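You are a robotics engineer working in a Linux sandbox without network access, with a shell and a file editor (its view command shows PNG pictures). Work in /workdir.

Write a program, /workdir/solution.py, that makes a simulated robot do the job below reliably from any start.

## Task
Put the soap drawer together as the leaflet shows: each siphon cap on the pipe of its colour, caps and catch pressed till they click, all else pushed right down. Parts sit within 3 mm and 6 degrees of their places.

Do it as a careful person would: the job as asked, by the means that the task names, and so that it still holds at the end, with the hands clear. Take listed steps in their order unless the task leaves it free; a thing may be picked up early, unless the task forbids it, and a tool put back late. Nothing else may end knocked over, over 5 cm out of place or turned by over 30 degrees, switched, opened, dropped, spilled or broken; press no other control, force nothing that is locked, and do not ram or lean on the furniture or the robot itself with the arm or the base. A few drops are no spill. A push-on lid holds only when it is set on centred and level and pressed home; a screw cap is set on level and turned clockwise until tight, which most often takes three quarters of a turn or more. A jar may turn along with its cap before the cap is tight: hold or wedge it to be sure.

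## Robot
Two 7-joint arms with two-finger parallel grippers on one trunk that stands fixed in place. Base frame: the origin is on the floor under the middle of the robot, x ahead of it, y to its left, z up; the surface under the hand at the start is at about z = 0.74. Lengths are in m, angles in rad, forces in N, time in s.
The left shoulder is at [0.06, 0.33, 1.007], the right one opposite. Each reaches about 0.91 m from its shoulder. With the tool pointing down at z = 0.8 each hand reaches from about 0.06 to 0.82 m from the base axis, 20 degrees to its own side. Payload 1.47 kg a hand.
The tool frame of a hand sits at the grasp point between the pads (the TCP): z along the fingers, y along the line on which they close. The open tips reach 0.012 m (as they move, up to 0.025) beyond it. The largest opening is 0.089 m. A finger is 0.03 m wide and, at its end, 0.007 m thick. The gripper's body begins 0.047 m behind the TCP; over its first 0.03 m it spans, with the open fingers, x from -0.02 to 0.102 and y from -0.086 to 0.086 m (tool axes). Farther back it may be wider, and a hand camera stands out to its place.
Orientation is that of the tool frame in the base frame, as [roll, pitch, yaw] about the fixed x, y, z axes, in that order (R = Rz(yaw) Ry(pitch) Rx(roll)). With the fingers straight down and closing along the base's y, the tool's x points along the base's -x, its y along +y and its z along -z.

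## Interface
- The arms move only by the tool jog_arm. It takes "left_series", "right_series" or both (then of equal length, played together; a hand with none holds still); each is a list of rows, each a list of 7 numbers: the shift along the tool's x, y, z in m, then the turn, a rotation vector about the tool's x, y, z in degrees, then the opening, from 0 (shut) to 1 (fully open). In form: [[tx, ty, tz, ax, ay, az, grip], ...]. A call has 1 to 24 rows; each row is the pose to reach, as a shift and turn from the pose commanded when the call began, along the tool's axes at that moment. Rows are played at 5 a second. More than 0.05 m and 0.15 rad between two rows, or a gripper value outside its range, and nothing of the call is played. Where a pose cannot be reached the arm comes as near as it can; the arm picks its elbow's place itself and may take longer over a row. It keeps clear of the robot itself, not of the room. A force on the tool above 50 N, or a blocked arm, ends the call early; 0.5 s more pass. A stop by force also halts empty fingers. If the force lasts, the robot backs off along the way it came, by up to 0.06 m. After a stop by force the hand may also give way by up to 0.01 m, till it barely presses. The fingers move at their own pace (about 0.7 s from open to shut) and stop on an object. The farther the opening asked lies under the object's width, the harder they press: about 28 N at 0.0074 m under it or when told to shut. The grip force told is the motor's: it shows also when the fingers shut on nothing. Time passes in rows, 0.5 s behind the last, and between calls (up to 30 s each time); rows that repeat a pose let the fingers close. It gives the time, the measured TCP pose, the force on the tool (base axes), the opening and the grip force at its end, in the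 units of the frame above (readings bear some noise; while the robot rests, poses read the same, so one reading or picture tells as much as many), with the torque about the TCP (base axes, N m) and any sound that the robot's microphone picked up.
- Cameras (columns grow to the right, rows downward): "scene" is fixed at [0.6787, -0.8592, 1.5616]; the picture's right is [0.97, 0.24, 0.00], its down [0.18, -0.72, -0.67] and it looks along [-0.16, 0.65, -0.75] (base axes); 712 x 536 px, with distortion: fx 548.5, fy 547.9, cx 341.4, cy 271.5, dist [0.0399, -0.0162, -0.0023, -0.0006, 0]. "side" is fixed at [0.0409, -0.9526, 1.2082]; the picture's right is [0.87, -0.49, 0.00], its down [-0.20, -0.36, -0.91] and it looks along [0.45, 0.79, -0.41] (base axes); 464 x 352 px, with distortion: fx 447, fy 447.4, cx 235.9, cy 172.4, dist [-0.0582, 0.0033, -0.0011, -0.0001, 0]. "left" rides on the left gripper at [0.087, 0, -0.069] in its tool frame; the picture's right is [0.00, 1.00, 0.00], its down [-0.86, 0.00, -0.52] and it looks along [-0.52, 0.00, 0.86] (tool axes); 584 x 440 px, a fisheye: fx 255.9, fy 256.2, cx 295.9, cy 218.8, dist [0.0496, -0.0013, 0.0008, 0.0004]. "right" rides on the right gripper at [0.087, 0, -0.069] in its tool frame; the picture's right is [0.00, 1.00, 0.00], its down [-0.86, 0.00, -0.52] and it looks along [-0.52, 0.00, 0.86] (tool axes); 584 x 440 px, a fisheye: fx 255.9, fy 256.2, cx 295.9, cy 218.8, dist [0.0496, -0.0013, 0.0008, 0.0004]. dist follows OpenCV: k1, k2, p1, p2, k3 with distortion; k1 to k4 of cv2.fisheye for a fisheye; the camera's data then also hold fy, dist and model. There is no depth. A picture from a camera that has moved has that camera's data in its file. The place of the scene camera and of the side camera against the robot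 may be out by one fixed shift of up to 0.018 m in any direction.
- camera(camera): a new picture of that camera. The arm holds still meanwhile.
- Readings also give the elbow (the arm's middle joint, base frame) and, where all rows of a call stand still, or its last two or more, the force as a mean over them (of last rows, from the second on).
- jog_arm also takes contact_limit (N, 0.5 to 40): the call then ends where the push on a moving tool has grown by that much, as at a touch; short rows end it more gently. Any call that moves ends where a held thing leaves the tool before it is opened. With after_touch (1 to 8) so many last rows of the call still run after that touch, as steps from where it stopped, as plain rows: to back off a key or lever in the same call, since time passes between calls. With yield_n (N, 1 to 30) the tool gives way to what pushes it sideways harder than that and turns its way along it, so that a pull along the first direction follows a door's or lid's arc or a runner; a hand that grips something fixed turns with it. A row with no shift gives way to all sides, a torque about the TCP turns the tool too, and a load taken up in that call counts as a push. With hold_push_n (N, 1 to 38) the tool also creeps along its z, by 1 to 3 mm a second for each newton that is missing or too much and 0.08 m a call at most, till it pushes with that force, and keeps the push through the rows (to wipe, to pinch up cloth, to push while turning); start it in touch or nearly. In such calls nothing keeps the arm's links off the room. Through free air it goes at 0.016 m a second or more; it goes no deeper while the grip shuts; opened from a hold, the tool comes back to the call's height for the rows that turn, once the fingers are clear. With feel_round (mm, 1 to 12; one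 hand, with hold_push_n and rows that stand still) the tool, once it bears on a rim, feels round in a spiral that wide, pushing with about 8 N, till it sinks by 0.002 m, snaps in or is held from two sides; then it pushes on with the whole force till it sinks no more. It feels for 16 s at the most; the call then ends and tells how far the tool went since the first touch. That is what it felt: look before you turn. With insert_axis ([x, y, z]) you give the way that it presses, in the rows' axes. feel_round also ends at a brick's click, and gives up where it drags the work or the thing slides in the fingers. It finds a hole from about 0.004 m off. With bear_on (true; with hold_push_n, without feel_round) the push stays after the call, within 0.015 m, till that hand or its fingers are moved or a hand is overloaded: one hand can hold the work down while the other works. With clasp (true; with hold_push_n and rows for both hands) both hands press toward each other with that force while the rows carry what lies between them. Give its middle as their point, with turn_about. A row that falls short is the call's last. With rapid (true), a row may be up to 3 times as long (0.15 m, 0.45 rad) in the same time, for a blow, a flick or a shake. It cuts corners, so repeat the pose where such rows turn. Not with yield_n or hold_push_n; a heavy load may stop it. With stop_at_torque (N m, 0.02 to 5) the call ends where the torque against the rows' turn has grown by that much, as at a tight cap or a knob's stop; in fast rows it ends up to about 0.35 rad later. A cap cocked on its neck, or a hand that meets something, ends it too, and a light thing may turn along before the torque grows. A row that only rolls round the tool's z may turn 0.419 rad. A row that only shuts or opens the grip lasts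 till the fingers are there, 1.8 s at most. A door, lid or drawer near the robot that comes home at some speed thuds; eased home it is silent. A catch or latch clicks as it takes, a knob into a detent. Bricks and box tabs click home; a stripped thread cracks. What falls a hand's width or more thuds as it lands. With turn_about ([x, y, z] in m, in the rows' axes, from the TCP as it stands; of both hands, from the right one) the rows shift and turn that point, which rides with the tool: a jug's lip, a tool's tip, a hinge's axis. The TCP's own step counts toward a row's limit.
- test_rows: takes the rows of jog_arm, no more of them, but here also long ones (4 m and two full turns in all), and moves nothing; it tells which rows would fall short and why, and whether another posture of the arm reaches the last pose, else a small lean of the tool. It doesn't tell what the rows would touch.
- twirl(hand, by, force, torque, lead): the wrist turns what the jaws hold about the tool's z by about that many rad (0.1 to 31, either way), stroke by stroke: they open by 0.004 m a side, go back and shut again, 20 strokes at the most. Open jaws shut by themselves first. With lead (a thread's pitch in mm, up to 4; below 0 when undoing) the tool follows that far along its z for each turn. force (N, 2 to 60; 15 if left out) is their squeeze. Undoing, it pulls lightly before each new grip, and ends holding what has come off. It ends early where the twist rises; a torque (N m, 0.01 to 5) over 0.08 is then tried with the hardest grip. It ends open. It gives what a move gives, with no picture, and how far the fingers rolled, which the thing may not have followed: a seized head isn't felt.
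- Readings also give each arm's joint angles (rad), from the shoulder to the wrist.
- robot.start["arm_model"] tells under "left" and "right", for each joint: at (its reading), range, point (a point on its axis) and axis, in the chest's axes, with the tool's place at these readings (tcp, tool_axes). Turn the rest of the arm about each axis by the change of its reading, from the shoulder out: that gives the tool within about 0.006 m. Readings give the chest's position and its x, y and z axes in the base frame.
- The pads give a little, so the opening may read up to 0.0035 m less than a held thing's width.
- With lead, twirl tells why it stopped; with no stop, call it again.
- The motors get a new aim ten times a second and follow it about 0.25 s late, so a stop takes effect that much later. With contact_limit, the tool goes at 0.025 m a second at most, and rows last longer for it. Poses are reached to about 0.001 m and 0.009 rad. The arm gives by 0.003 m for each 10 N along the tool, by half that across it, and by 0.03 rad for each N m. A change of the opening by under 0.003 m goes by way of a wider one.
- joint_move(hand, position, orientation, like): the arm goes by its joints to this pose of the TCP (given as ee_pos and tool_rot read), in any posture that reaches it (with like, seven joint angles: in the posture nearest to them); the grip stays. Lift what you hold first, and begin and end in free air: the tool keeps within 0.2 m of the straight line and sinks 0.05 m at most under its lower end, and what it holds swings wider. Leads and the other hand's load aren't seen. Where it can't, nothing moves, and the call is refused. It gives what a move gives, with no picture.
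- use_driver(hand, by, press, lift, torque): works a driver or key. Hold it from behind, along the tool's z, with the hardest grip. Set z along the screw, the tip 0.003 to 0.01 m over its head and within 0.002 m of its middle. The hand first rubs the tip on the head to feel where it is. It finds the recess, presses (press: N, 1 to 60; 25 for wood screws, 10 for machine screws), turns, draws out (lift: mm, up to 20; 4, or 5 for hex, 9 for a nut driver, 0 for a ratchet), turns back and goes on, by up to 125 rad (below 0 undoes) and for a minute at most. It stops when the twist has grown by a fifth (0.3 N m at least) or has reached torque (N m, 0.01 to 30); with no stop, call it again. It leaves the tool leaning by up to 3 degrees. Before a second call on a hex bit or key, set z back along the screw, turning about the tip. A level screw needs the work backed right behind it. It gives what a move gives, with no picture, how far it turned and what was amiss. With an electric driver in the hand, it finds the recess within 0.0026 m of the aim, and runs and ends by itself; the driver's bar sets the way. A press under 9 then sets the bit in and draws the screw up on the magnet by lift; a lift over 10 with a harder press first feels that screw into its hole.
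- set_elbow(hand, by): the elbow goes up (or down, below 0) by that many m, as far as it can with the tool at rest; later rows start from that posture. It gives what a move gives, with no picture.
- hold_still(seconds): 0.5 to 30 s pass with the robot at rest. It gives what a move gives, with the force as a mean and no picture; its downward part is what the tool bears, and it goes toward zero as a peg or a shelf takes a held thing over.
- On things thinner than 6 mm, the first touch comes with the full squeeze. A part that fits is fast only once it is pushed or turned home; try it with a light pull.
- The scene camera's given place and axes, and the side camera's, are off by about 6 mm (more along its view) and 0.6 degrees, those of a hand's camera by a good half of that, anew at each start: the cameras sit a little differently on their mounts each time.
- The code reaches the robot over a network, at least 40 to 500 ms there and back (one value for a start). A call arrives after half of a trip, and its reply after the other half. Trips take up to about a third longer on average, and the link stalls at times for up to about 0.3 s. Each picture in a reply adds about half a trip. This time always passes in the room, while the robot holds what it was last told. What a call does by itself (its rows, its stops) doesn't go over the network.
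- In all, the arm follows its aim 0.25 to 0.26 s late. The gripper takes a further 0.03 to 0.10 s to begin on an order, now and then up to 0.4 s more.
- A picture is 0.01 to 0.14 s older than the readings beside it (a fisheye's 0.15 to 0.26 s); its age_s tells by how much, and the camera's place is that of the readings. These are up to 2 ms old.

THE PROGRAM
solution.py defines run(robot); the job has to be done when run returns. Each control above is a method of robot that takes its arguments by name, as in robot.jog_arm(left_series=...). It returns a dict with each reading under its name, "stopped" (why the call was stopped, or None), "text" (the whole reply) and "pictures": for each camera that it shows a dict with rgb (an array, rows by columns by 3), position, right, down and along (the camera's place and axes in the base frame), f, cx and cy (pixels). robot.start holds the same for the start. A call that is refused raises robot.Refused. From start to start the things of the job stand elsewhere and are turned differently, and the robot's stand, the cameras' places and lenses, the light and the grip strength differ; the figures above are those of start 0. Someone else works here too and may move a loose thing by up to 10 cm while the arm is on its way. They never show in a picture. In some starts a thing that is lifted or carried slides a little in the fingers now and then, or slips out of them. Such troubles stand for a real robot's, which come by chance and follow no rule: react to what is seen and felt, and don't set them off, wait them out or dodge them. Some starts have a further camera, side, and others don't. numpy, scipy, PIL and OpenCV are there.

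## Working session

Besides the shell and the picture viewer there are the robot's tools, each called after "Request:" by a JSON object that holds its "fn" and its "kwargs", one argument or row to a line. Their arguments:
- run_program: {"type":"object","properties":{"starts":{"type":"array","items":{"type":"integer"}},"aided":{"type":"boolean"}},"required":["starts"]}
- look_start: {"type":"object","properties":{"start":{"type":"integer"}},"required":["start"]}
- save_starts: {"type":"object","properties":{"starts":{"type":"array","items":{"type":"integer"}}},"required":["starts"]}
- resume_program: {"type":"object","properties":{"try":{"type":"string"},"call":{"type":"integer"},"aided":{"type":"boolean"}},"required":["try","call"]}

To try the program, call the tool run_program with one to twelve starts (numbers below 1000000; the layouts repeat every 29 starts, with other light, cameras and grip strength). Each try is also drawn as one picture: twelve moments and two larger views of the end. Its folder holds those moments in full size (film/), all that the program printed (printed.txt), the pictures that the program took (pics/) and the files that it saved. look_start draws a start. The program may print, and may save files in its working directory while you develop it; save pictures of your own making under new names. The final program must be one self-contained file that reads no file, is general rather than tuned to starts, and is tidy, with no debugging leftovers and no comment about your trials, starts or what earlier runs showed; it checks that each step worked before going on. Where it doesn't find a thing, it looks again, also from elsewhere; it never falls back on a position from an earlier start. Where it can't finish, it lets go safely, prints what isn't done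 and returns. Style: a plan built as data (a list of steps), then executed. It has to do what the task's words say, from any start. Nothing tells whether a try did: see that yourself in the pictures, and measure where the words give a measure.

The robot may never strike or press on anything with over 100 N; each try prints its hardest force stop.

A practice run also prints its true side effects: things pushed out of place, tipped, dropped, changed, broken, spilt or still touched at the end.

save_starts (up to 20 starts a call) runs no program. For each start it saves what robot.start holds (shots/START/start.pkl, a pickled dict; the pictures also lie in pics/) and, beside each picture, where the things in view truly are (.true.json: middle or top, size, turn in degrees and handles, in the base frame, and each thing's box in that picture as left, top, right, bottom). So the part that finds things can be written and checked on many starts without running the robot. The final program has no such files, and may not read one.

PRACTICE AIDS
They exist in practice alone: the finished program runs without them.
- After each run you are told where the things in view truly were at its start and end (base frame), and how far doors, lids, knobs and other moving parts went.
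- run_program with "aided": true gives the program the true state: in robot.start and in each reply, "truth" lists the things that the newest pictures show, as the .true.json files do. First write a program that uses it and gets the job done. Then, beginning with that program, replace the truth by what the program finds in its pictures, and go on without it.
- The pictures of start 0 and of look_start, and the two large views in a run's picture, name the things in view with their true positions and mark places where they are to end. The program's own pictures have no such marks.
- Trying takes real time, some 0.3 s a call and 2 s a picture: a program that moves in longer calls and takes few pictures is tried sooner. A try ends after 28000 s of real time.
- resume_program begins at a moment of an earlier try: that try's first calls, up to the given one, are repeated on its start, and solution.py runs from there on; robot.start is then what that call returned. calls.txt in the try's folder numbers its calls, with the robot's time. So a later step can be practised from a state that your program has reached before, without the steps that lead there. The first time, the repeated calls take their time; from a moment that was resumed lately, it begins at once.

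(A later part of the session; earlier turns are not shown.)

Request:
{"fn": "run_program", "kwargs": {
  "starts": [252,259,250,256,254,235,251,239,253,237,244,234],
  "aided": true
}}

```text
start 252: the program ran to its end; ended at 971 s after 542 calls; force stops 0; side effects: none; picture: runs/024_start252/film.png
truly, at the start (base frame, m): soap drawer shell middle [0.559, 0.08, 0.766], turned -92.0 degrees; long grey divider middle [0.758, 0.055, 0.747], turned 88.0 degrees; short orange divider middle [0.435, 0.34, 0.772], turned -82.0 degrees; green liquid gate middle [0.514, 0.351, 0.77], turned -82.0 degrees; purple gel cup middle [0.693, -0.119, 0.758], turned -90.0 degrees; black powder sieve middle [0.677, -0.22, 0.76], turned 89.0 degrees; teal softener cover middle [0.582, -0.225, 0.754], turned 90.0 degrees; white front panel middle [0.477, -0.227, 0.774], turned 92.0 degrees; blue siphon cap middle [0.506, -0.071, 0.756], turned 18.0 degrees; yellow siphon cap middle [0.536, -0.157, 0.756], turned -15.0 degrees; red release catch middle [0.615, 0.4, 0.762], turned -138.0 degrees; grey draining rack middle [0.524, 0.317, 0.752], turned -82.0 degrees
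truly, at the end (base frame, m): soap drawer shell middle [0.558, 0.084, 0.766], turned -91.0 degrees; long grey divider middle [0.551, 0.079, 0.768], turned -91.0 degrees; short orange divider middle [0.549, 0.043, 0.768], turned 88.0 degrees; green liquid gate middle [0.597, 0.119, 0.766], turned -91.0 degrees; purple gel cup middle [0.51, 0.121, 0.762], turned -91.0 degrees; black powder sieve middle [0.625, 0.117, 0.764], turned -93.0 degrees; teal softener cover middle [0.498, 0.045, 0.794], turned -91.0 degrees; white front panel middle [0.44, 0.087, 0.775], turned -91.0 degrees; blue siphon cap middle [0.521, 0.044, 0.768], turned -11.0 degrees; yellow siphon cap middle [0.609, 0.042, 0.768], turned -173.0 degrees; red release catch middle [0.662, 0.04, 0.779], turned -92.0 degrees; grey draining rack middle [0.524, 0.317, 0.752], turned -82.0 degrees

start 259: the program ran to its end; ended at 977 s after 561 calls; force stops 0; side effects: none; picture: runs/024_start259/film.png
truly, at the start (base frame, m): soap drawer shell middle [0.538, 0.094, 0.766], turned -88.0 degrees; long grey divider middle [0.621, 0.227, 0.747], turned -167.0 degrees; short orange divider middle [0.447, 0.379, 0.772], turned -67.0 degrees; green liquid gate middle [0.52, 0.411, 0.77], turned -67.0 degrees; purple gel cup middle [0.459, -0.067, 0.758], turned -63.0 degrees; black powder sieve middle [0.628, -0.213, 0.76], turned 2.0 degrees; teal softener cover middle [0.409, -0.236, 0.754], turned -17.0 degrees; white front panel middle [0.363, 0.105, 0.774], turned -76.0 degrees; blue siphon cap middle [0.369, -0.039, 0.756], turned -95.0 degrees; yellow siphon cap middle [0.618, -0.058, 0.756], turned 135.0 degrees; red release catch middle [0.618, 0.399, 0.762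], turned 135.0 degrees; grey draining rack middle [0.539, 0.381, 0.752], turned -67.0 degrees
truly, at the end (base frame, m): soap drawer shell middle [0.54, 0.096, 0.766], turned -87.0 degrees; long grey divider middle [0.531, 0.09, 0.768], turned -86.0 degrees; short orange divider middle [0.534, 0.054, 0.768], turned -86.0 degrees; green liquid gate middle [0.575, 0.133, 0.766], turned -87.0 degrees; purple gel cup middle [0.49, 0.128, 0.762], turned -87.0 degrees; black powder sieve middle [0.603, 0.135, 0.764], turned 93.0 degrees; teal softener cover middle [0.483, 0.051, 0.794], turned -87.0 degrees; white front panel middle [0.422, 0.089, 0.775], turned -87.0 degrees; blue siphon cap middle [0.506, 0.052, 0.768], turned -19.0 degrees; yellow siphon cap middle [0.594, 0.058, 0.768], turned -52.0 degrees; red release catch middle [0.647, 0.061, 0.779], turned 93.0 degrees; grey draining rack middle [0.538, 0.38, 0.752], turned -67.0 degrees

start 250: the program ran to its end; ended at 943 s after 541 calls; force stops 0; side effects: none; picture: runs/024_start250/film.png
truly, at the start (base frame, m): soap drawer shell middle [0.585, -0.018, 0.766], turned -104.0 degrees; long grey divider middle [0.547, 0.157, 0.771], turned -110.0 degrees; short orange divider middle [0.543, 0.256, 0.772], turned -92.0 degrees; green liquid gate middle [0.623, 0.252, 0.77], turned -92.0 degrees; purple gel cup middle [0.779, -0.168, 0.758], turned -2.0 degrees; black powder sieve middle [0.775, -0.338, 0.76], turned -92.0 degrees; teal softener cover middle [0.611, -0.371, 0.754], turned 119.0 degrees; white front panel middle [0.464, -0.39, 0.774], turned 81.0 degrees; blue siphon cap middle [0.538, -0.173, 0.756], turned 61.0 degrees; yellow siphon cap middle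 [0.701, -0.161, 0.756], turned 21.0 degrees; red release catch middle [0.679, 0.243, 0.762], turned 35.0 degrees; grey draining rack middle [0.626, 0.217, 0.752], turned -92.0 degrees
truly, at the end (base frame, m): soap drawer shell middle [0.584, -0.018, 0.766], turned -104.0 degrees; long grey divider middle [0.575, -0.021, 0.768], turned -104.0 degrees; short orange divider middle [0.566, -0.056, 0.768], turned -104.0 degrees; green liquid gate middle [0.63, 0.007, 0.766], turned 76.0 degrees; purple gel cup middle [0.546, 0.029, 0.762], turned -105.0 degrees; black powder sieve middle [0.655, 0.001, 0.764], turned -104.0 degrees; teal softener cover middle [0.518, -0.043, 0.794], turned -104.0 degrees; white front panel middle [0.47, 0.01, 0.775], turned -104.0 degrees; blue siphon cap middle [0.539, -0.049, 0.768], turned 56.0 degrees; yellow siphon cap middle [0.625, -0.071, 0.768], turned -23.0 degrees; red release catch middle [0.676, -0.084, 0.779], turned 76.0 degrees; grey draining rack middle [0.626, 0.217, 0.752], turned -92.0 degrees

start 256: the program ran to its end; ended at 847 s after 520 calls; force stops 0; side effects: none; picture: runs/024_start256/film.png
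truly, at the start (base frame, m): soap drawer shell middle [0.587, 0.018, 0.766], turned -16.0 degrees; long grey divider middle [0.546, 0.207, 0.772], turned -89.0 degrees; short orange divider middle [0.459, 0.296, 0.772], turned -89.0 degrees; green liquid gate middle [0.539, 0.297, 0.77], turned -89.0 degrees; purple gel cup middle [0.637, -0.167, 0.758], turned -79.0 degrees; black powder sieve middle [0.627, -0.31, 0.76], turned 144.0 degrees; teal softener cover middle [0.427, -0.288, 0.754], turned -3.0 degrees; white front panel middle [0.425, -0.18, 0.774], turned -172.0 degrees; blue siphon cap middle [0.431, 0.0, 0.756], turned -133.0 degrees; yellow siphon cap middle [0.347, -0.063, 0.756], turned 99.0 degrees; red release catch middle [0.609, 0.406, 0.754], turned 51.0 degrees; grey draining rack middle [0.545, 0.262, 0.752], turned -89.0 degrees
truly, at the end (base frame, m): soap drawer shell middle [0.588, 0.019, 0.766], turned -15.0 degrees; long grey divider middle [0.591, 0.009, 0.768], turned -15.0 degrees; short orange divider middle [0.626, 0.0, 0.768], turned -14.0 degrees; green liquid gate middle [0.563, 0.064, 0.766], turned -16.0 degrees; purple gel cup middle [0.541, -0.018, 0.762], turned -14.0 degrees; black powder sieve middle [0.571, 0.089, 0.764], turned 165.0 degrees; teal softener cover middle [0.613, -0.049, 0.794], turned -15.0 degrees; white front panel middle [0.558, -0.095, 0.775], turned -15.0 degrees; blue siphon cap middle [0.618, -0.026, 0.768], turned -70.0 degrees; yellow siphon cap middle [0.641, 0.059, 0.768], turned -150.0 degrees; red release catch middle [0.654, 0.11, 0.779], turned 165.0 degrees; grey draining rack middle [0.545, 0.262, 0.752], turned -89.0 degrees

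start 254: the program ran to its end; ended at 979 s after 552 calls; force stops 0; side effects: none; picture: runs/024_start254/film.png
truly, at the start (base frame, m): soap drawer shell middle [0.527, -0.123, 0.766], turned -2.0 degrees; long grey divider middle [0.525, 0.117, 0.772], turned -94.0 degrees; short orange divider middle [0.446, 0.212, 0.772], turned -94.0 degrees; green liquid gate middle [0.526, 0.207, 0.77], turned -94.0 degrees; purple gel cup middle [0.692, -0.08, 0.758], turned 103.0 degrees; black powder sieve middle [0.663, -0.408, 0.76], turned 62.0 degrees; teal softener cover middle [0.711, -0.283, 0.754], turned -172.0 degrees; white front panel middle [0.502, -0.502, 0.774], turned 41.0 degrees; blue siphon cap middle [0.502, -0.394, 0.756], turned 176.0 degrees; yellow siphon cap middle [0.649, -0.174, 0.756], turned 102.0 degrees; red release catch middle [0.678, 0.041, 0.754], turned -55.0 degrees; grey draining rack middle [0.529, 0.172, 0.752], turned -94.0 degrees
truly, at the end (base frame, m): soap drawer shell middle [0.532, -0.127, 0.766], turned -2.0 degrees; long grey divider middle [0.537, -0.134, 0.768], turned -2.0 degrees; short orange divider middle [0.572, -0.136, 0.768], turned 178.0 degrees; green liquid gate middle [0.497, -0.087, 0.766], turned 179.0 degrees; purple gel cup middle [0.494, -0.173, 0.762], turned 178.0 degrees; black powder sieve middle [0.497, -0.06, 0.764], turned -2.0 degrees; teal softener cover middle [0.57, -0.187, 0.794], turned -2.0 degrees; white front panel middle [0.528, -0.245, 0.775], turned -2.0 degrees; blue siphon cap middle [0.572, -0.164, 0.768], turned 75.0 degrees; yellow siphon cap middle [0.574, -0.076, 0.768], turned 14.0 degrees; red release catch middle [0.576, -0.022, 0.779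], turned 179.0 degrees; grey draining rack middle [0.529, 0.173, 0.752], turned -94.0 degrees

start 235: the program ran to its end; ended at 1252 s after 658 calls; force stops 0; side effects: none; picture: runs/024_start235/film.png
truly, at the start (base frame, m): soap drawer shell middle [0.683, -0.05, 0.766], turned -90.0 degrees; long grey divider middle [0.6, 0.131, 0.758], turned 12.0 degrees; short orange divider middle [0.603, 0.224, 0.772], turned -77.0 degrees; green liquid gate middle [0.681, 0.242, 0.77], turned -77.0 degrees; purple gel cup middle [0.513, -0.022, 0.758], turned 79.0 degrees; black powder sieve middle [0.841, -0.12, 0.76], turned -76.0 degrees; teal softener cover middle [0.664, -0.399, 0.754], turned 73.0 degrees; white front panel middle [0.576, -0.274, 0.774], turned -6.0 degrees; blue siphon cap middle [0.52, -0.181, 0.756], turned -60.0 degrees; yellow siphon cap middle [0.738, -0.245, 0.756], turned -44.0 degrees; red release catch middle [0.83, 0.01, 0.754], turned -26.0 degrees
truly, at the end (base frame, m): soap drawer shell middle [0.591, 0.014, 0.766], turned -89.0 degrees; long grey divider middle [0.583, 0.009, 0.768], turned -89.0 degrees; short orange divider middle [0.584, -0.026, 0.768], turned 91.0 degrees; green liquid gate middle [0.629, 0.05, 0.766], turned 90.0 degrees; purple gel cup middle [0.543, 0.05, 0.762], turned 91.0 degrees; black powder sieve middle [0.656, 0.05, 0.764], turned 90.0 degrees; teal softener cover middle [0.533, -0.027, 0.794], turned -90.0 degrees; white front panel middle [0.473, 0.012, 0.775], turned -90.0 degrees; blue siphon cap middle [0.556, -0.028, 0.768], turned 180.0 degrees; yellow siphon cap middle [0.644, -0.027, 0.768], turned 79.0 degrees; red release catch middle [0.697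, -0.026, 0.779], turned -89.0 degrees

start 251: the program ran to its end; ended at 848 s after 499 calls; force stops 0; side effects: none; picture: runs/024_start251/film.png
truly, at the start (base frame, m): soap drawer shell middle [0.482, 0.005, 0.766], turned -172.0 degrees; long grey divider middle [0.727, 0.266, 0.747], turned 95.0 degrees; short orange divider middle [0.459, 0.278, 0.772], turned -88.0 degrees; green liquid gate middle [0.539, 0.28, 0.77], turned -88.0 degrees; purple gel cup middle [0.694, -0.066, 0.758], turned -111.0 degrees; black powder sieve middle [0.682, -0.231, 0.76], turned -150.0 degrees; teal softener cover middle [0.478, -0.348, 0.754], turned 11.0 degrees; white front panel middle [0.633, -0.149, 0.774], turned -179.0 degrees; blue siphon cap middle [0.424, -0.253, 0.756], turned 97.0 degrees; yellow siphon cap middle [0.527, -0.215, 0.756], turned -117.0 degrees; red release catch middle [0.693, -0.002, 0.754], turned -43.0 degrees; grey draining rack middle [0.545, 0.246, 0.752], turned -88.0 degrees
truly, at the end (base frame, m): soap drawer shell middle [0.485, 0.004, 0.766], turned -171.0 degrees; long grey divider middle [0.478, 0.011, 0.768], turned -171.0 degrees; short orange divider middle [0.443, 0.005, 0.768], turned -171.0 degrees; green liquid gate middle [0.526, -0.028, 0.766], turned -171.0 degrees; purple gel cup middle [0.512, 0.057, 0.762], turned -171.0 degrees; black powder sieve middle [0.531, -0.054, 0.764], turned -171.0 degrees; teal softener cover middle [0.435, 0.056, 0.794], turned -171.0 degrees; white front panel middle [0.466, 0.12, 0.775], turned -171.0 degrees; blue siphon cap middle [0.439, 0.033, 0.768], turned -11.0 degrees; yellow siphon cap middle [0.452, -0.054, 0.768], turned 137.0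 degrees; red release catch middle [0.461, -0.106, 0.779], turned -171.0 degrees; grey draining rack middle [0.545, 0.246, 0.752], turned -88.0 degrees

start 239: the program ran to its end; ended at 1375 s after 704 calls; force stops 0; side effects: none; picture: runs/024_start239/film.png
truly, at the start (base frame, m): soap drawer shell middle [0.579, -0.066, 0.766], turned -90.0 degrees; long grey divider middle [0.645, 0.214, 0.754], turned -155.0 degrees; short orange divider middle [0.498, 0.218, 0.772], turned -68.0 degrees; green liquid gate middle [0.567, 0.261, 0.77], turned -68.0 degrees; purple gel cup middle [0.719, -0.313, 0.758], turned -74.0 degrees; black powder sieve middle [0.739, -0.072, 0.76], turned -77.0 degrees; teal softener cover middle [0.545, -0.35, 0.754], turned 99.0 degrees; white front panel middle [0.41, -0.39, 0.774], turned -101.0 degrees; blue siphon cap middle [0.406, -0.135, 0.756], turned -172.0 degrees; yellow siphon cap middle [0.547, -0.221, 0.756], turned -88.0 degrees; red release catch middle [0.702, 0.13, 0.754], turned -72.0 degrees; guest soap middle [0.45, 0.975, 0.751], turned -82.0 degrees; salt packet middle [0.56, 0.98, 0.751], turned -102.0 degrees
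truly, at the end (base frame, m): soap drawer shell middle [0.504, -0.004, 0.766], turned -90.0 degrees; long grey divider middle [0.496, -0.009, 0.768], turned -90.0 degrees; short orange divider middle [0.465, -0.224, 0.741], turned 136.0 degrees; green liquid gate middle [0.542, 0.031, 0.766], turned -90.0 degrees; purple gel cup middle [0.456, 0.032, 0.762], turned 90.0 degrees; black powder sieve middle [0.569, 0.031, 0.764], turned -90.0 degrees; teal softener cover middle [0.445, -0.045, 0.794], turned -90.0 degrees; white front panel middle [0.386, -0.004, 0.775], turned -90.0 degrees; blue siphon cap middle [0.468, -0.045, 0.768], turned 165.0 degrees; yellow siphon cap middle [0.556, -0.045, 0.768], turned -117.0 degrees; red release catch middle [0.609, -0.045, 0.779], turned -90.0 degrees; grey draining rack middle [0.589, 0.216, 0.752], turned -68.0 degrees

start 253: the program ran to its end; ended at 1333 s after 756 calls; force stops 0; side effects: none; picture: runs/024_start253/film.png
truly, at the start (base frame, m): soap drawer shell middle [0.617, -0.01, 0.766], turned 75.0 degrees; long grey divider middle [0.827, 0.286, 0.747], turned -112.0 degrees; short orange divider middle [0.528, 0.242, 0.772], turned -88.0 degrees; green liquid gate middle [0.608, 0.245, 0.77], turned -88.0 degrees; purple gel cup middle [0.835, -0.032, 0.758], turned -20.0 degrees; black powder sieve middle [0.772, -0.223, 0.76], turned 153.0 degrees; teal softener cover middle [0.571, -0.321, 0.754], turned 26.0 degrees; white front panel middle [0.703, -0.455, 0.774], turned 12.0 degrees; blue siphon cap middle [0.579, -0.2, 0.756], turned 169.0 degrees; yellow siphon cap middle [0.692, -0.191, 0.756], turned -162.0 degrees; red release catch middle [0.68, 0.322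, 0.754], turned -89.0 degrees; grey draining rack middle [0.615, 0.211, 0.752], turned -88.0 degrees
truly, at the end (base frame, m): soap drawer shell middle [0.575, -0.028, 0.766], turned 74.0 degrees; long grey divider middle [0.584, -0.025, 0.768], turned 74.0 degrees; short orange divider middle [0.594, 0.009, 0.768], turned 75.0 degrees; green liquid gate middle [0.528, -0.052, 0.766], turned -106.0 degrees; purple gel cup middle [0.611, -0.075, 0.762], turned 74.0 degrees; black powder sieve middle [0.503, -0.044, 0.764], turned -106.0 degrees; teal softener cover middle [0.642, -0.005, 0.794], turned 74.0 degrees; white front panel middle [0.689, -0.059, 0.775], turned 74.0 degrees; blue siphon cap middle [0.621, 0.002, 0.768], turned 150.0 degrees; yellow siphon cap middle [0.536, 0.026, 0.768], turned -73.0 degrees; red release catch middle [0.865, -0.033, 0.747], turned -44.0 degrees; grey draining rack middle [0.614, 0.211, 0.752], turned -88.0 degrees

start 237: the program ran to its end; ended at 1027 s after 501 calls; force stops 0; side effects: none; picture: runs/024_start237/film.png
truly, at the start (base frame, m): soap drawer shell middle [0.525, -0.007, 0.766], turned -93.0 degrees; long grey divider middle [0.687, 0.14, 0.747], turned -82.0 degrees; short orange divider middle [0.397, 0.242, 0.772], turned -69.0 degrees; green liquid gate middle [0.471, 0.27, 0.77], turned -69.0 degrees; purple gel cup middle [0.822, -0.264, 0.758], turned 86.0 degrees; black powder sieve middle [0.643, -0.235, 0.76], turned -168.0 degrees; teal softener cover middle [0.449, -0.323, 0.754], turned 111.0 degrees; white front panel middle [0.581, -0.161, 0.774], turned 7.0 degrees; blue siphon cap middle [0.392, -0.134, 0.756], turned 66.0 degrees; yellow siphon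 cap middle [0.554, -0.227, 0.756], turned -13.0 degrees; red release catch middle [0.71, 0.314, 0.754], turned 3.0 degrees; grey draining rack middle [0.489, 0.24, 0.752], turned -69.0 degrees
truly, at the end (base frame, m): soap drawer shell middle [0.525, -0.005, 0.766], turned -93.0 degrees; long grey divider middle [0.516, -0.009, 0.768], turned -93.0 degrees; short orange divider middle [0.515, -0.045, 0.768], turned -92.0 degrees; green liquid gate middle [0.564, 0.029, 0.766], turned -93.0 degrees; purple gel cup middle [0.479, 0.034, 0.762], turned 88.0 degrees; black powder sieve middle [0.592, 0.029, 0.764], turned -93.0 degrees; teal softener cover middle [0.464, -0.042, 0.794], turned -93.0 degrees; white front panel middle [0.407, 0.001, 0.775], turned -93.0 degrees; blue siphon cap middle [0.487, -0.044, 0.768], turned 29.0 degrees; yellow siphon cap middle [0.575, -0.048, 0.768], turned 47.0 degrees; red release catch middle [0.629, -0.05, 0.779], turned -93.0 degrees; grey draining rack middle [0.489, 0.24, 0.752], turned -69.0 degrees

start 244: the program ran to its end; ended at 1056 s after 596 calls; force stops 0; side effects: none; picture: runs/024_start244/film.png
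truly, at the start (base frame, m): soap drawer shell middle [0.633, -0.118, 0.766], turned -79.0 degrees; long grey divider middle [0.719, 0.199, 0.752], turned -121.0 degrees; short orange divider middle [0.539, 0.153, 0.772], turned -97.0 degrees; green liquid gate middle [0.618, 0.142, 0.77], turned -97.0 degrees; purple gel cup middle [0.546, -0.503, 0.758], turned -18.0 degrees; black powder sieve middle [0.908, -0.308, 0.76], turned 44.0 degrees; teal softener cover middle [0.649, -0.477, 0.754], turned 102.0 degrees; white front panel middle [0.678, -0.369, 0.774], turned -162.0 degrees; blue siphon cap middle [0.55, -0.254, 0.756], turned -124.0 degrees; yellow siphon cap middle [0.659, -0.274, 0.756], turned -135.0 degrees; red release catch middle [0.789, -0.048, 0.754], turned -75.0 degrees; grey draining rack middle [0.619, 0.107, 0.752], turned -97.0 degrees
truly, at the end (base frame, m): soap drawer shell middle [0.572, -0.12, 0.766], turned -79.0 degrees; long grey divider middle [0.566, -0.127, 0.768], turned -79.0 degrees; short orange divider middle [0.572, -0.162, 0.768], turned -79.0 degrees; green liquid gate middle [0.603, -0.078, 0.766], turned -79.0 degrees; purple gel cup middle [0.518, -0.094, 0.762], turned -79.0 degrees; black powder sieve middle [0.63, -0.073, 0.764], turned 101.0 degrees; teal softener cover middle [0.523, -0.171, 0.794], turned -80.0 degrees; white front panel middle [0.456, -0.143, 0.775], turned -79.0 degrees; blue siphon cap middle [0.545, -0.167, 0.768], turned 61.0 degrees; yellow siphon cap middle [0.631, -0.151, 0.768], turned -6.0 degrees; red release catch middle [0.684, -0.141, 0.779], turned -80.0 degrees

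start 234: the program ran to its end; ended at 1145 s after 683 calls; force stops 0; side effects: none; picture: runs/024_start234/film.png
truly, at the start (base frame, m): soap drawer shell middle [0.659, 0.026, 0.766], turned 98.0 degrees; long grey divider middle [0.871, 0.325, 0.747], turned 91.0 degrees; short orange divider middle [0.565, 0.292, 0.772], turned -94.0 degrees; green liquid gate middle [0.645, 0.287, 0.77], turned -94.0 degrees; purple gel cup middle [0.515, -0.132, 0.758], turned 129.0 degrees; black powder sieve middle [0.764, -0.139, 0.76], turned -137.0 degrees; teal softener cover middle [0.658, -0.361, 0.754], turned -100.0 degrees; white front panel middle [0.576, -0.227, 0.774], turned 178.0 degrees; blue siphon cap middle [0.59, -0.137, 0.756], turned -2.0 degrees; yellow siphon cap middle [0.681, -0.154, 0.756], turned 0.0 degrees; red release catch middle [0.719, 0.245, 0.762], turned 54.0 degrees
truly, at the end (base frame, m): soap drawer shell middle [0.601, 0.013, 0.766], turned 98.0 degrees; long grey divider middle [0.608, 0.019, 0.768], turned 98.0 degrees; short orange divider middle [0.602, 0.055, 0.768], turned 98.0 degrees; green liquid gate middle [0.568, -0.028, 0.766], turned -82.0 degrees; purple gel cup middle [0.653, -0.016, 0.762], turned -82.0 degrees; black powder sieve middle [0.54, -0.031, 0.764], turned -82.0 degrees; teal softener cover middle [0.653, 0.062, 0.794], turned 98.0 degrees; white front panel middle [0.718, 0.03, 0.775], turned 98.0 degrees; blue siphon cap middle [0.631, 0.059, 0.768], turned -44.0 degrees; yellow siphon cap middle [0.543, 0.046, 0.768], turned 29.0 degrees; red release catch middle [0.49, 0.039, 0.779], turned 98.0 degrees; grey draining rack middle [0.647, 0.252, 0.752], turned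 -94.0 degrees
```

```bash
cd /workdir; for d in runs/024_*; do echo "== $d"; grep -E "PRINT|INJECT|ABORT|FAILED|FLIP|set_aside|unwind|Traceback" $d/log.txt | cut -c1-130 | head -24; done
```

```text
== runs/024_start234
 393   661   PRINT black sieve: the black sieve is no longer where it was seen
 413   694   PRINT black sieve: the black sieve has moved
 429   719   PRINT black sieve: the black sieve has moved
 455   759   PRINT black sieve: the fingers did not get hold of the black sieve
 477   794   PRINT black sieve: the fingers did not get hold of the black sieve
 504   835   PRINT black sieve: the fingers did not get hold of the black sieve
 504   835  ABORT STEP black sieve
 683  1144  PRINT The drawer is put together.
== runs/024_start235
 317   613    unwind right
 460   882   PRINT teal cover: the teal cover is no longer where it was seen
 575  1104    unwind right
 625  1193    unwind left
 658  1252  PRINT The drawer is put together.
== runs/024_start237
 365   762    FLIP teal cover 0.71 -> 0.79
 445   912    unwind right
 501  1026  PRINT The drawer is put together.
== runs/024_start239
 224   451   PRINT orange divider: the orange divider slipped out of the fingers
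 245   491    FLIP orange divider 0.75 -> 0.78
 285   576   PRINT orange divider: the fingers did not get hold of the orange divider
 317   635   PRINT orange divider: the fingers did not get hold of the orange divider
 347   691   PRINT orange divider: the fingers did not get hold of the orange divider
 377   750   PRINT orange divider: the fingers did not get hold of the orange divider
 401   794   PRINT orange divider: the fingers did not get hold of the orange divider
 401   794  ABORT STEP orange divider
 704  1375  PRINT The drawer is put together.
== runs/024_start244
  58    90  PRINT the shell was not seen clearly
 596  1056  PRINT The drawer is put together.
== runs/024_start250
 541   942  PRINT The drawer is put together.
== runs/024_start251
 244   444    FLIP green gate 0.60 -> 0.66
 499   848  PRINT The drawer is put together.
== runs/024_start252
 176   321    unwind left
 542   970  PRINT The drawer is put together.
== runs/024_start253
  95   186    unwind left
 269   489   PRINT green gate: the green gate slipped out of the fingers
 567  1018   PRINT red catch: the red catch slipped out of the fingers
 601  1075   PRINT red catch: the fingers did not get hold of the red catch
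 628  1116   PRINT red catch: the fingers did not get hold of the red catch
 653  1158   PRINT red catch: the fingers did not get hold of the red catch
 675  1195   PRINT red catch: the fingers did not get hold of the red catch
 701  1237   PRINT red catch: the fingers did not get hold of the red catch
 701  1237  ABORT STEP red catch
 756  1333  PRINT The drawer is put together.
== runs/024_start254
 157   298   PRINT long grey divider: the long grey divider slipped out of the fingers
 230   430   PRINT orange divider: the orange divider slipped out of the fingers
 552   979  PRINT The drawer is put together.
== runs/024_start256
 520   848  PRINT The drawer is put together.
== runs/024_start259
 561   977  PRINT The drawer is put together.
```

```bash
cd /workdir && awk '$1>=205 && $1<=350' runs/024_start239/log.txt | cut -c1-190
```

```text
 206   408    refit orange divider l43 0.78  d [-1.8 -0.7 -2.1] 0.7deg err [-1. -0. -2.]
 210   419    refit orange divider l43,l44 0.81  d [0.2 0.2 0.7] 0.3deg err [-0.  0. -1.]
 210   419    search orange divider ('0.78', '[497.8 218.1 748.6] r[  -0.2   -0.3 -158.5]') [0.498, 0.218, 0.772]
 210   419    refit orange divider l43,l44 0.80  d [-0.1 -0.  -0.2] 0.3deg err [-0.  0.  0.]
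 210   419   seize orange divider [l w3 o19 t1 c0.14] True
 213   430    refit orange divider l45 0.74  d [1.  0.2 0.7] 1.7deg err [ 0.  0. -0.]
 213   430    refit orange divider l45,l43,l44 0.79  d [0.2 0.1 0.2] 0.7deg err [-0.  0. -1.]
 216   435    feel 5.0 True left [ 0.8  0.4 -1. ] F [-1.   0.3 -0.3]
 219   440    opening 0.0 -> 2.8 F [0.  0.6 0.5]
 220   442   insert orange divider [l w3 o10 t0 c0.20]
 224   451    ~ jog_arm stopped in row 12 (left hand): the held thing left the tool; the commanded pose is now the measured one {'heard': 'thud'}
 224   451    TROUBLE the orange divider slipped out of the fingers
 224   451   PRINT orange divider: the orange divider slipped out of the fingers
 224   451   regroup
 224   451    locate shell
 229   462     refit shell r46 0.88  d [-0.5 -0.6  0. ] 0.0deg err [ 0. -1.  0.]
 229   462    locate rack
 232   467     refit rack l47 0.59  d [-1.3  0.2  0. ] 0.3deg err [-1.  2. -0.]
 232   467   locate orange divider
 235   472    refit orange divider r48 0.00  d [0. 0. 0.] 0.0deg err [  91. -220.   21.]
 239   480    refit orange divider r48,r49 0.00  d [0. 0. 0.] 0.0deg err [  91. -220.   21.]
 239   480    search orange divider ('0.04', '[509.1  74.  740. ] r[  0.    0.  126.9]') [0.464, 0.157, 0.747]
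 239   480    refit orange divider r48,r49 0.07  d [-0.  0. -0.] 0.0deg err [ 45. -83.  17.]
 242   485    refit orange divider r49,r50 0.00  d [0. 0. 0.] 0.0deg err [  91. -220.   21.]
 242   485    search orange divider ('0.45', '[450.9 195.  739.9] r[ 40.3  79.6 -41.9]') [0.464, 0.157, 0.747]
 242   485    refit orange divider r49,r50 0.52  d [-9.7 -7.1 -0.1] 3.1deg err [-9. 11. -6.]
 245   491    refit orange divider r50,l51 0.75  d [15.3 -7.4  4.1] 16.1deg err [ 0.  1. -2.]
 245   491    FLIP orange divider 0.75 -> 0.78
 245   491    search orange divider ('0.48', '[471.  134.8 747.8] r[-48.9 -86.  -62.9]') [0.464, 0.157, 0.747]
 245   491    refit orange divider r50,l51 0.78  d [ 1.   0.4 -1. ] 3.6deg err [ 0.  1. -1.]
 245   491   seize orange divider [r w48 o64 t5 c0.41] True
 250   508    refit orange divider r52 0.82  d [-1.2 -1.2  1.1] 4.7deg err [-1. -0.  0.]
 250   508    refit orange divider r52,r50,l51 0.71  d [ 0.  -0.6  0.5] 3.9deg err [ 0.  0. -0.]
 254   515    feel 5.0 True left [0.2 2.3 1.6] F [ 0.4 -0.1 -0.8]
 258   520    opening 0.0 -> 48.0 F [-0.1  0.2  0. ]
 259   522   put_down [r w48 o55 t12 c0.15]
 263   534    feel 2.5 False left [0.6 1.8 5.3] F [ 0.2 -0.3  0.9] z0.9
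 264   536    opening 54.8 -> 54.9 F [ 0.1  0.  -0.2]
 265   539   locate orange divider
 268   542    refit orange divider r53 0.91  d [ 0.4 -0.1  0.6] 0.3deg err [-0. -0.  0.]
 271   547    refit orange divider r53,r54 0.85  d [ 0.5 -0.  -0. ] 0.0deg err [ 0. -0.  0.]
 271   547    search orange divider ('0.72', '[ 424.4 -225.6  741.4] r[-35.2  84.9  35.2]') [0.441, -0.208, 0.741]
 271   547    refit orange divider r53,r54 0.85  d [0.1 0.3 0. ] 0.0deg err [ 0. -0.  0.]
 271   547   seize orange divider [l w68 o84 t0 c1.18] True
 276   560    refit orange divider l55 0.76  d [-0.2  1.2  0. ] 0.0deg err [0. 1. 0.]
 276   560    refit orange divider l55,r53,r54 0.82  d [-0.1  0.4 -0. ] 0.0deg err [0. 0. 0.]
 280   567    feel 5.0 True left [ 0.2 -1.3 -0.1] F [-0.3  0.  -0.5]
 282   570    opening 0.0 -> 0.0 F [-0.1  0.   8.7]
 283   573    opening 83.7 -> 83.7 F [-0.4  0.1 -0.5]
 285   576    TROUBLE the fingers did not get hold of the orange divider
 285   576   PRINT orange divider: the fingers did not get hold of the orange divider
 285   576   regroup
 286   578    locate shell
 291   589     refit shell r56 0.73  d [0.8 0.2 0. ] 0.0deg err [ 1. -0.  0.]
 291   589    locate rack
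 295   595     refit rack l57 0.64  d [ 0.7 -1.7 -0. ] 0.4deg err [-1.  0. -0.]
 295   595   locate orange divider
 298   599    refit orange divider r58 0.86  d [-2.1  0.4  0. ] 0.8deg err [0. 0. 0.]
 301   604    refit orange divider r58,r59 0.81  d [ 0.5 -0.1 -0. ] 0.0deg err [1. 0. 0.]
 301   604    search orange divider ('0.66', '[ 422.9 -225.   741.4] r[-34.5  85.1  34.5]') [0.439, -0.208, 0.741]
 301   604    refit orange divider r58,r59 0.80  d [-0.1  0.4  0. ] 0.0deg err [1. 0. 0.]
 301   604   seize orange divider [l w68 o84 t0 c1.17] True
 307   618    refit orange divider l60 0.58  d [-1.2 -0.1  0. ] 0.0deg err [-0. -0.  0.]
 307   618    refit orange divider l60,r58,r59 0.74  d [-0.6 -0.2 -0. ] 0.0deg err [ 0. -0.  0.]
 311   625    feel 5.0 True left [-0.3 -1.2 -0.4] F [-0.9 -0.4 -0.4]
 314   629    opening 0.0 -> 0.1 F [-1.2  2.2  8.8]
 315   631    opening 83.7 -> 83.6 F [ 0.6  0.1 -0.6]
 317   635    TROUBLE the fingers did not get hold of the orange divider
 317   635   PRINT orange divider: the fingers did not get hold of the orange divider
 317   635   regroup
 318   637    locate shell
 323   647     refit shell r61 0.70  d [ 0.2  0.1 -0. ] 0.0deg err [ 1. -0.  0.]
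 323   647    locate rack
 326   652     refit rack l62 0.64  d [ 0.1 -0.2 -0. ] 0.0deg err [-1.  0. -0.]
 326   652   locate orange divider
 329   656    refit orange divider r63 0.91  d [ 5.4 -5.8 -0. ] 0.3deg err [-0.  0.  0.]
 332   661    refit orange divider r63,r64 0.83  d [ 0.6 -0.1 -0. ] 0.0deg err [0. 0. 0.]
 332   661    search orange divider ('0.68', '[ 428.2 -231.   741.5] r[-101.2  -41.4 -101.2]') [0.445, -0.214, 0.741]
 332   661    refit orange divider r63,r64 0.84  d [ 0.1  0.2 -0. ] 0.0deg err [0. 0. 0.]
 332   661   seize orange divider [l w68 o84 t0 c1.18] True
 337   674    refit orange divider l65 0.60  d [-1.7 -1.   0. ] 0.0deg err [-1. -1.  0.]
 337   674    refit orange divider l65,r63,r64 0.77  d [-0.7 -0.4 -0. ] 0.0deg err [-0. -0.  0.]
 339   678    feel 5.0 True left [ 1.  -1.1  0.9] F [ 0.3 -0.3 -0.9]
 344   685    opening 0.0 -> 0.1 F [-1.  -0.1  7.5]
 345   687    opening 83.7 -> 84.1 F [ 0.2  0.5 -1.3]
 347   691    TROUBLE the fingers did not get hold of the orange divider
 347   691   PRINT orange divider: the fingers did not get hold of the orange divider
 347   691   regroup
 348   693    locate shell
```

```bash
cd /workdir && awk '$1>=530 && $1<=660' runs/024_start253/log.txt | cut -c1-190
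```

```text
 530   939    feel 5.0 True left [-0.   0.5  0.3] F [-0.3 -0.2 -0.5] z55.2
 536   946    feel 5.0 True left [ 0.6 -0.1  2.2] F [-1.2  0.7  1.8] z40.2
 537   948    push 10.0  F [-2.2 -1.9 10.1] tool [658.9 -11.3 825.7] z40.0
 538   950    push 1.0  F [ 0.7 -0.5  1.6] tool [657.6 -12.1 826. ] z40.3
 539   951    opening 50.0 -> 50.0 F [ 0.1 -0.3 -0.3]
 540   954   clicked False
 540   954   inspect teal cover
 549   968    refit shell r101,r102 0.63  d [ 1.3  0.7 -0. ] 0.1deg err [1. 1. 0.]
 549   968    refit teal cover r101,r102 0.73  d [-0.9 -0.9 -0.5] 0.2deg err [1. 0. 0.]
 549   968   => seen True off [-0.9  0.8 -0.3] r[ 0.5 -0.3  0. ] [ 1.13 -0.32  0.59]
 549   968  ==== DONE teal cover
 549   968  carry_out
 549   968   locate red catch
 552   974    refit red catch l103 0.54  d [ 1.   2.2 -0. ] 0.3deg err [ 1.  1. -0.]
 555   978    refit red catch l103,l104 0.56  d [-1.3 -1.2  0. ] 1.3deg err [ 0. -0.  0.]
 555   978    search red catch ('0.44', '[682.2 307.9 754. ] r[-75.7  64.9  75.7]') [0.68, 0.322, 0.754]
 555   978    refit red catch l103,l104 0.56  d [0.1 0.3 0. ] 0.2deg err [ 0. -0. -0.]
 555   978   seize red catch [l w6 o22 t0 c1.21] True
 558   997    refit red catch l105 0.58  d [-0.2 -0.7  0. ] 1.1deg err [-0. -1.  0.]
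 558   997    refit red catch l105,l103,l104 0.58  d [-0.1 -0.2 -0. ] 0.8deg err [ 0. -0.  0.]
 560  1001    feel 5.0 True left [ 1.8  0.4 -0.7] F [-0.2  0.1  2.6]
 562  1003    opening 0.0 -> 6.1 F [ 0.2 -0.2  0. ]
 563  1005   hand_over left [r w28 o44 t45 c0.00]
 567  1018    ~ jog_arm None {'heard': 'thud'}
 567  1018    TROUBLE the red catch slipped out of the fingers
 567  1018   PRINT red catch: the red catch slipped out of the fingers
 567  1018   regroup
 567  1018    locate shell
 569  1020     ~ jog_arm stopped in row 1 (left hand): the held thing left the tool; the commanded pose is now the measured one {}
 572  1026     refit shell r106 0.59  d [-0.4  0.4  0. ] 0.1deg err [-0.  1.  0.]
 572  1026    locate rack
 575  1030     refit rack l107 0.56  d [-1.6 -1.2 -0. ] 0.1deg err [-2. -0. -0.]
 575  1030   locate red catch
 580  1037    refit red catch l108 0.00  d [0. 0. 0.] 0.0deg err [-288.  200.   13.]
 583  1041    refit red catch l108,l109 0.00  d [0. 0. 0.] 0.0deg err [-288.  200.   13.]
 583  1041    search red catch None [0.865, -0.033, 0.747]
 586  1045    refit red catch l109,l110 0.00  d [0. 0. 0.] 0.0deg err [-288.  200.   13.]
 586  1045    search red catch ('0.25', '[874.1 -23.3 747.1] r[ 85.3 -33.7 -33.7]') [0.865, -0.033, 0.747]
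 586  1045    refit red catch l109,l110 0.61  d [-0.5  0.1 -0.1] 0.4deg err [-1. -0.  0.]
 590  1053    refit red catch l110,r111 0.61  d [ 1.   0.4 -0. ] 0.8deg err [0. 0. 0.]
 590  1053    search red catch ('0.47', '[874.3 -23.3 747.1] r[ -40.9 -101.6  101.6]') [0.865, -0.033, 0.747]
 590  1053    refit red catch l110,r111 0.61  d [ 0.2  0.5 -0.1] 0.3deg err [0. 0. 0.]
 590  1053   seize red catch [r w28 o44 t48 c1.78] True
 594  1064    refit red catch r112 0.48  d [ 0.3 -0.7 -0. ] 0.7deg err [ 0. -0. -0.]
 594  1064    refit red catch r112,l110,r111 0.59  d [ 0.1 -0.3 -0. ] 0.3deg err [ 0. -0. -0.]
 597  1069    feel 5.0 True left [-0.2 -1.4 -0.1] F [0.4 0.1 0.7]
 599  1072    opening 0.0 -> 0.0 F [-0.1 -0.4 -0.3]
 600  1073    opening 44.0 -> 43.7 F [ 0.8 -0.2  0.6]
 601  1075    TROUBLE the fingers did not get hold of the red catch
 601  1075   PRINT red catch: the fingers did not get hold of the red catch
 601  1075   regroup
 602  1077    locate shell
 605  1082     refit shell r113 0.79  d [ 0.1 -0.7 -0. ] 0.1deg err [0. 0. 0.]
 605  1082    locate rack
 608  1085     refit rack l114 0.70  d [1.1 0.3 0. ] 0.1deg err [-1. -0. -0.]
 608  1085   locate red catch
 611  1088    refit red catch r115 0.65  d [ 0.1 -0.2 -0. ] 1.3deg err [ 0. -0. -0.]
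 614  1094    refit red catch r115,r116 0.59  d [0.4 0.3 0. ] 1.0deg err [ 1. -0.  0.]
 614  1094    search red catch ('0.49', '[875.1 -23.5 746.6] r[-43.5 -94.4 106.5]') [0.865, -0.033, 0.747]
 614  1094    refit red catch r115,r116 0.60  d [0.1 0.4 0.4] 6.7deg err [ 1. -0.  0.]
 614  1094   seize red catch [r w28 o44 t48 c1.80] True
 618  1102    refit red catch r117 0.47  d [-1.2  0.3 -0. ] 0.3deg err [-0.  0. -0.]
 618  1102    refit red catch r117,r115,r116 0.57  d [-0.5  0.1 -0. ] 0.2deg err [ 0.  0. -0.]
 623  1109    feel 5.0 True left [ 0.4 -0.3 -1.2] F [0.2 1.3 0.7]
 626  1112    opening 0.0 -> 0.2 F [0.5 0.4 1.2]
 627  1114    opening 44.0 -> 43.5 F [ 0.1  0.6 -0.2]
 628  1116    TROUBLE the fingers did not get hold of the red catch
 628  1116   PRINT red catch: the fingers did not get hold of the red catch
 628  1116   regroup
 629  1118    locate shell
 632  1123     refit shell r118 0.72  d [ 0.3 -0.2  0. ] 0.0deg err [0. 0. 0.]
 632  1123    locate rack
 635  1126     refit rack l119 0.70  d [-0.1  1.2 -0. ] 0.0deg err [-1.  1. -0.]
 635  1126   locate red catch
 638  1130    refit red catch r120 0.64  d [-0.7  0.2  0. ] 0.9deg err [-1.  0. -0.]
 641  1135    refit red catch r120,r121 0.58  d [0.7 0.2 0. ] 1.1deg err [0. 0. 0.]
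 641  1135    search red catch ('0.41', '[874.2 -22.7 747.1] r[ 85.2 -34.3 -34.3]') [0.865, -0.033, 0.747]
 641  1135    refit red catch r120,r121 0.57  d [ 0.6  0.1 -0.1] 0.0deg err [0. 0. 0.]
 641  1135   seize red catch [r w28 o44 t48 c2.18] True
 645  1145    refit red catch r122 0.53  d [-0.2 -0.4 -0. ] 0.5deg err [ 0. -0. -0.]
 645  1145    refit red catch r122,r120,r121 0.56  d [-0.1 -0.1 -0. ] 0.1deg err [ 0.  0. -0.]
 649  1151    feel 5.0 True left [ 0.2 -0.6  1. ] F [ 0.3 -0.5  0.8]
 651  1154    opening 0.0 -> 0.1 F [-0.6 -0.3  0.2]
 652  1155    opening 44.0 -> 43.3 F [ 0.4  0.1 -0.1]
 653  1158    TROUBLE the fingers did not get hold of the red catch
 653  1158   PRINT red catch: the fingers did not get hold of the red catch
 653  1158   regroup
 654  1159    locate shell
 657  1163     refit shell r123 0.71  d [-0.1 -0.2  0. ] 0.0deg err [ 0. -0.  0.]
 657  1163    locate rack
 660  1167     refit rack l124 0.65  d [ 0.1 -0.4  0. ] 0.0deg err [-1.  1. -0.]
 660  1167   locate red catch
```

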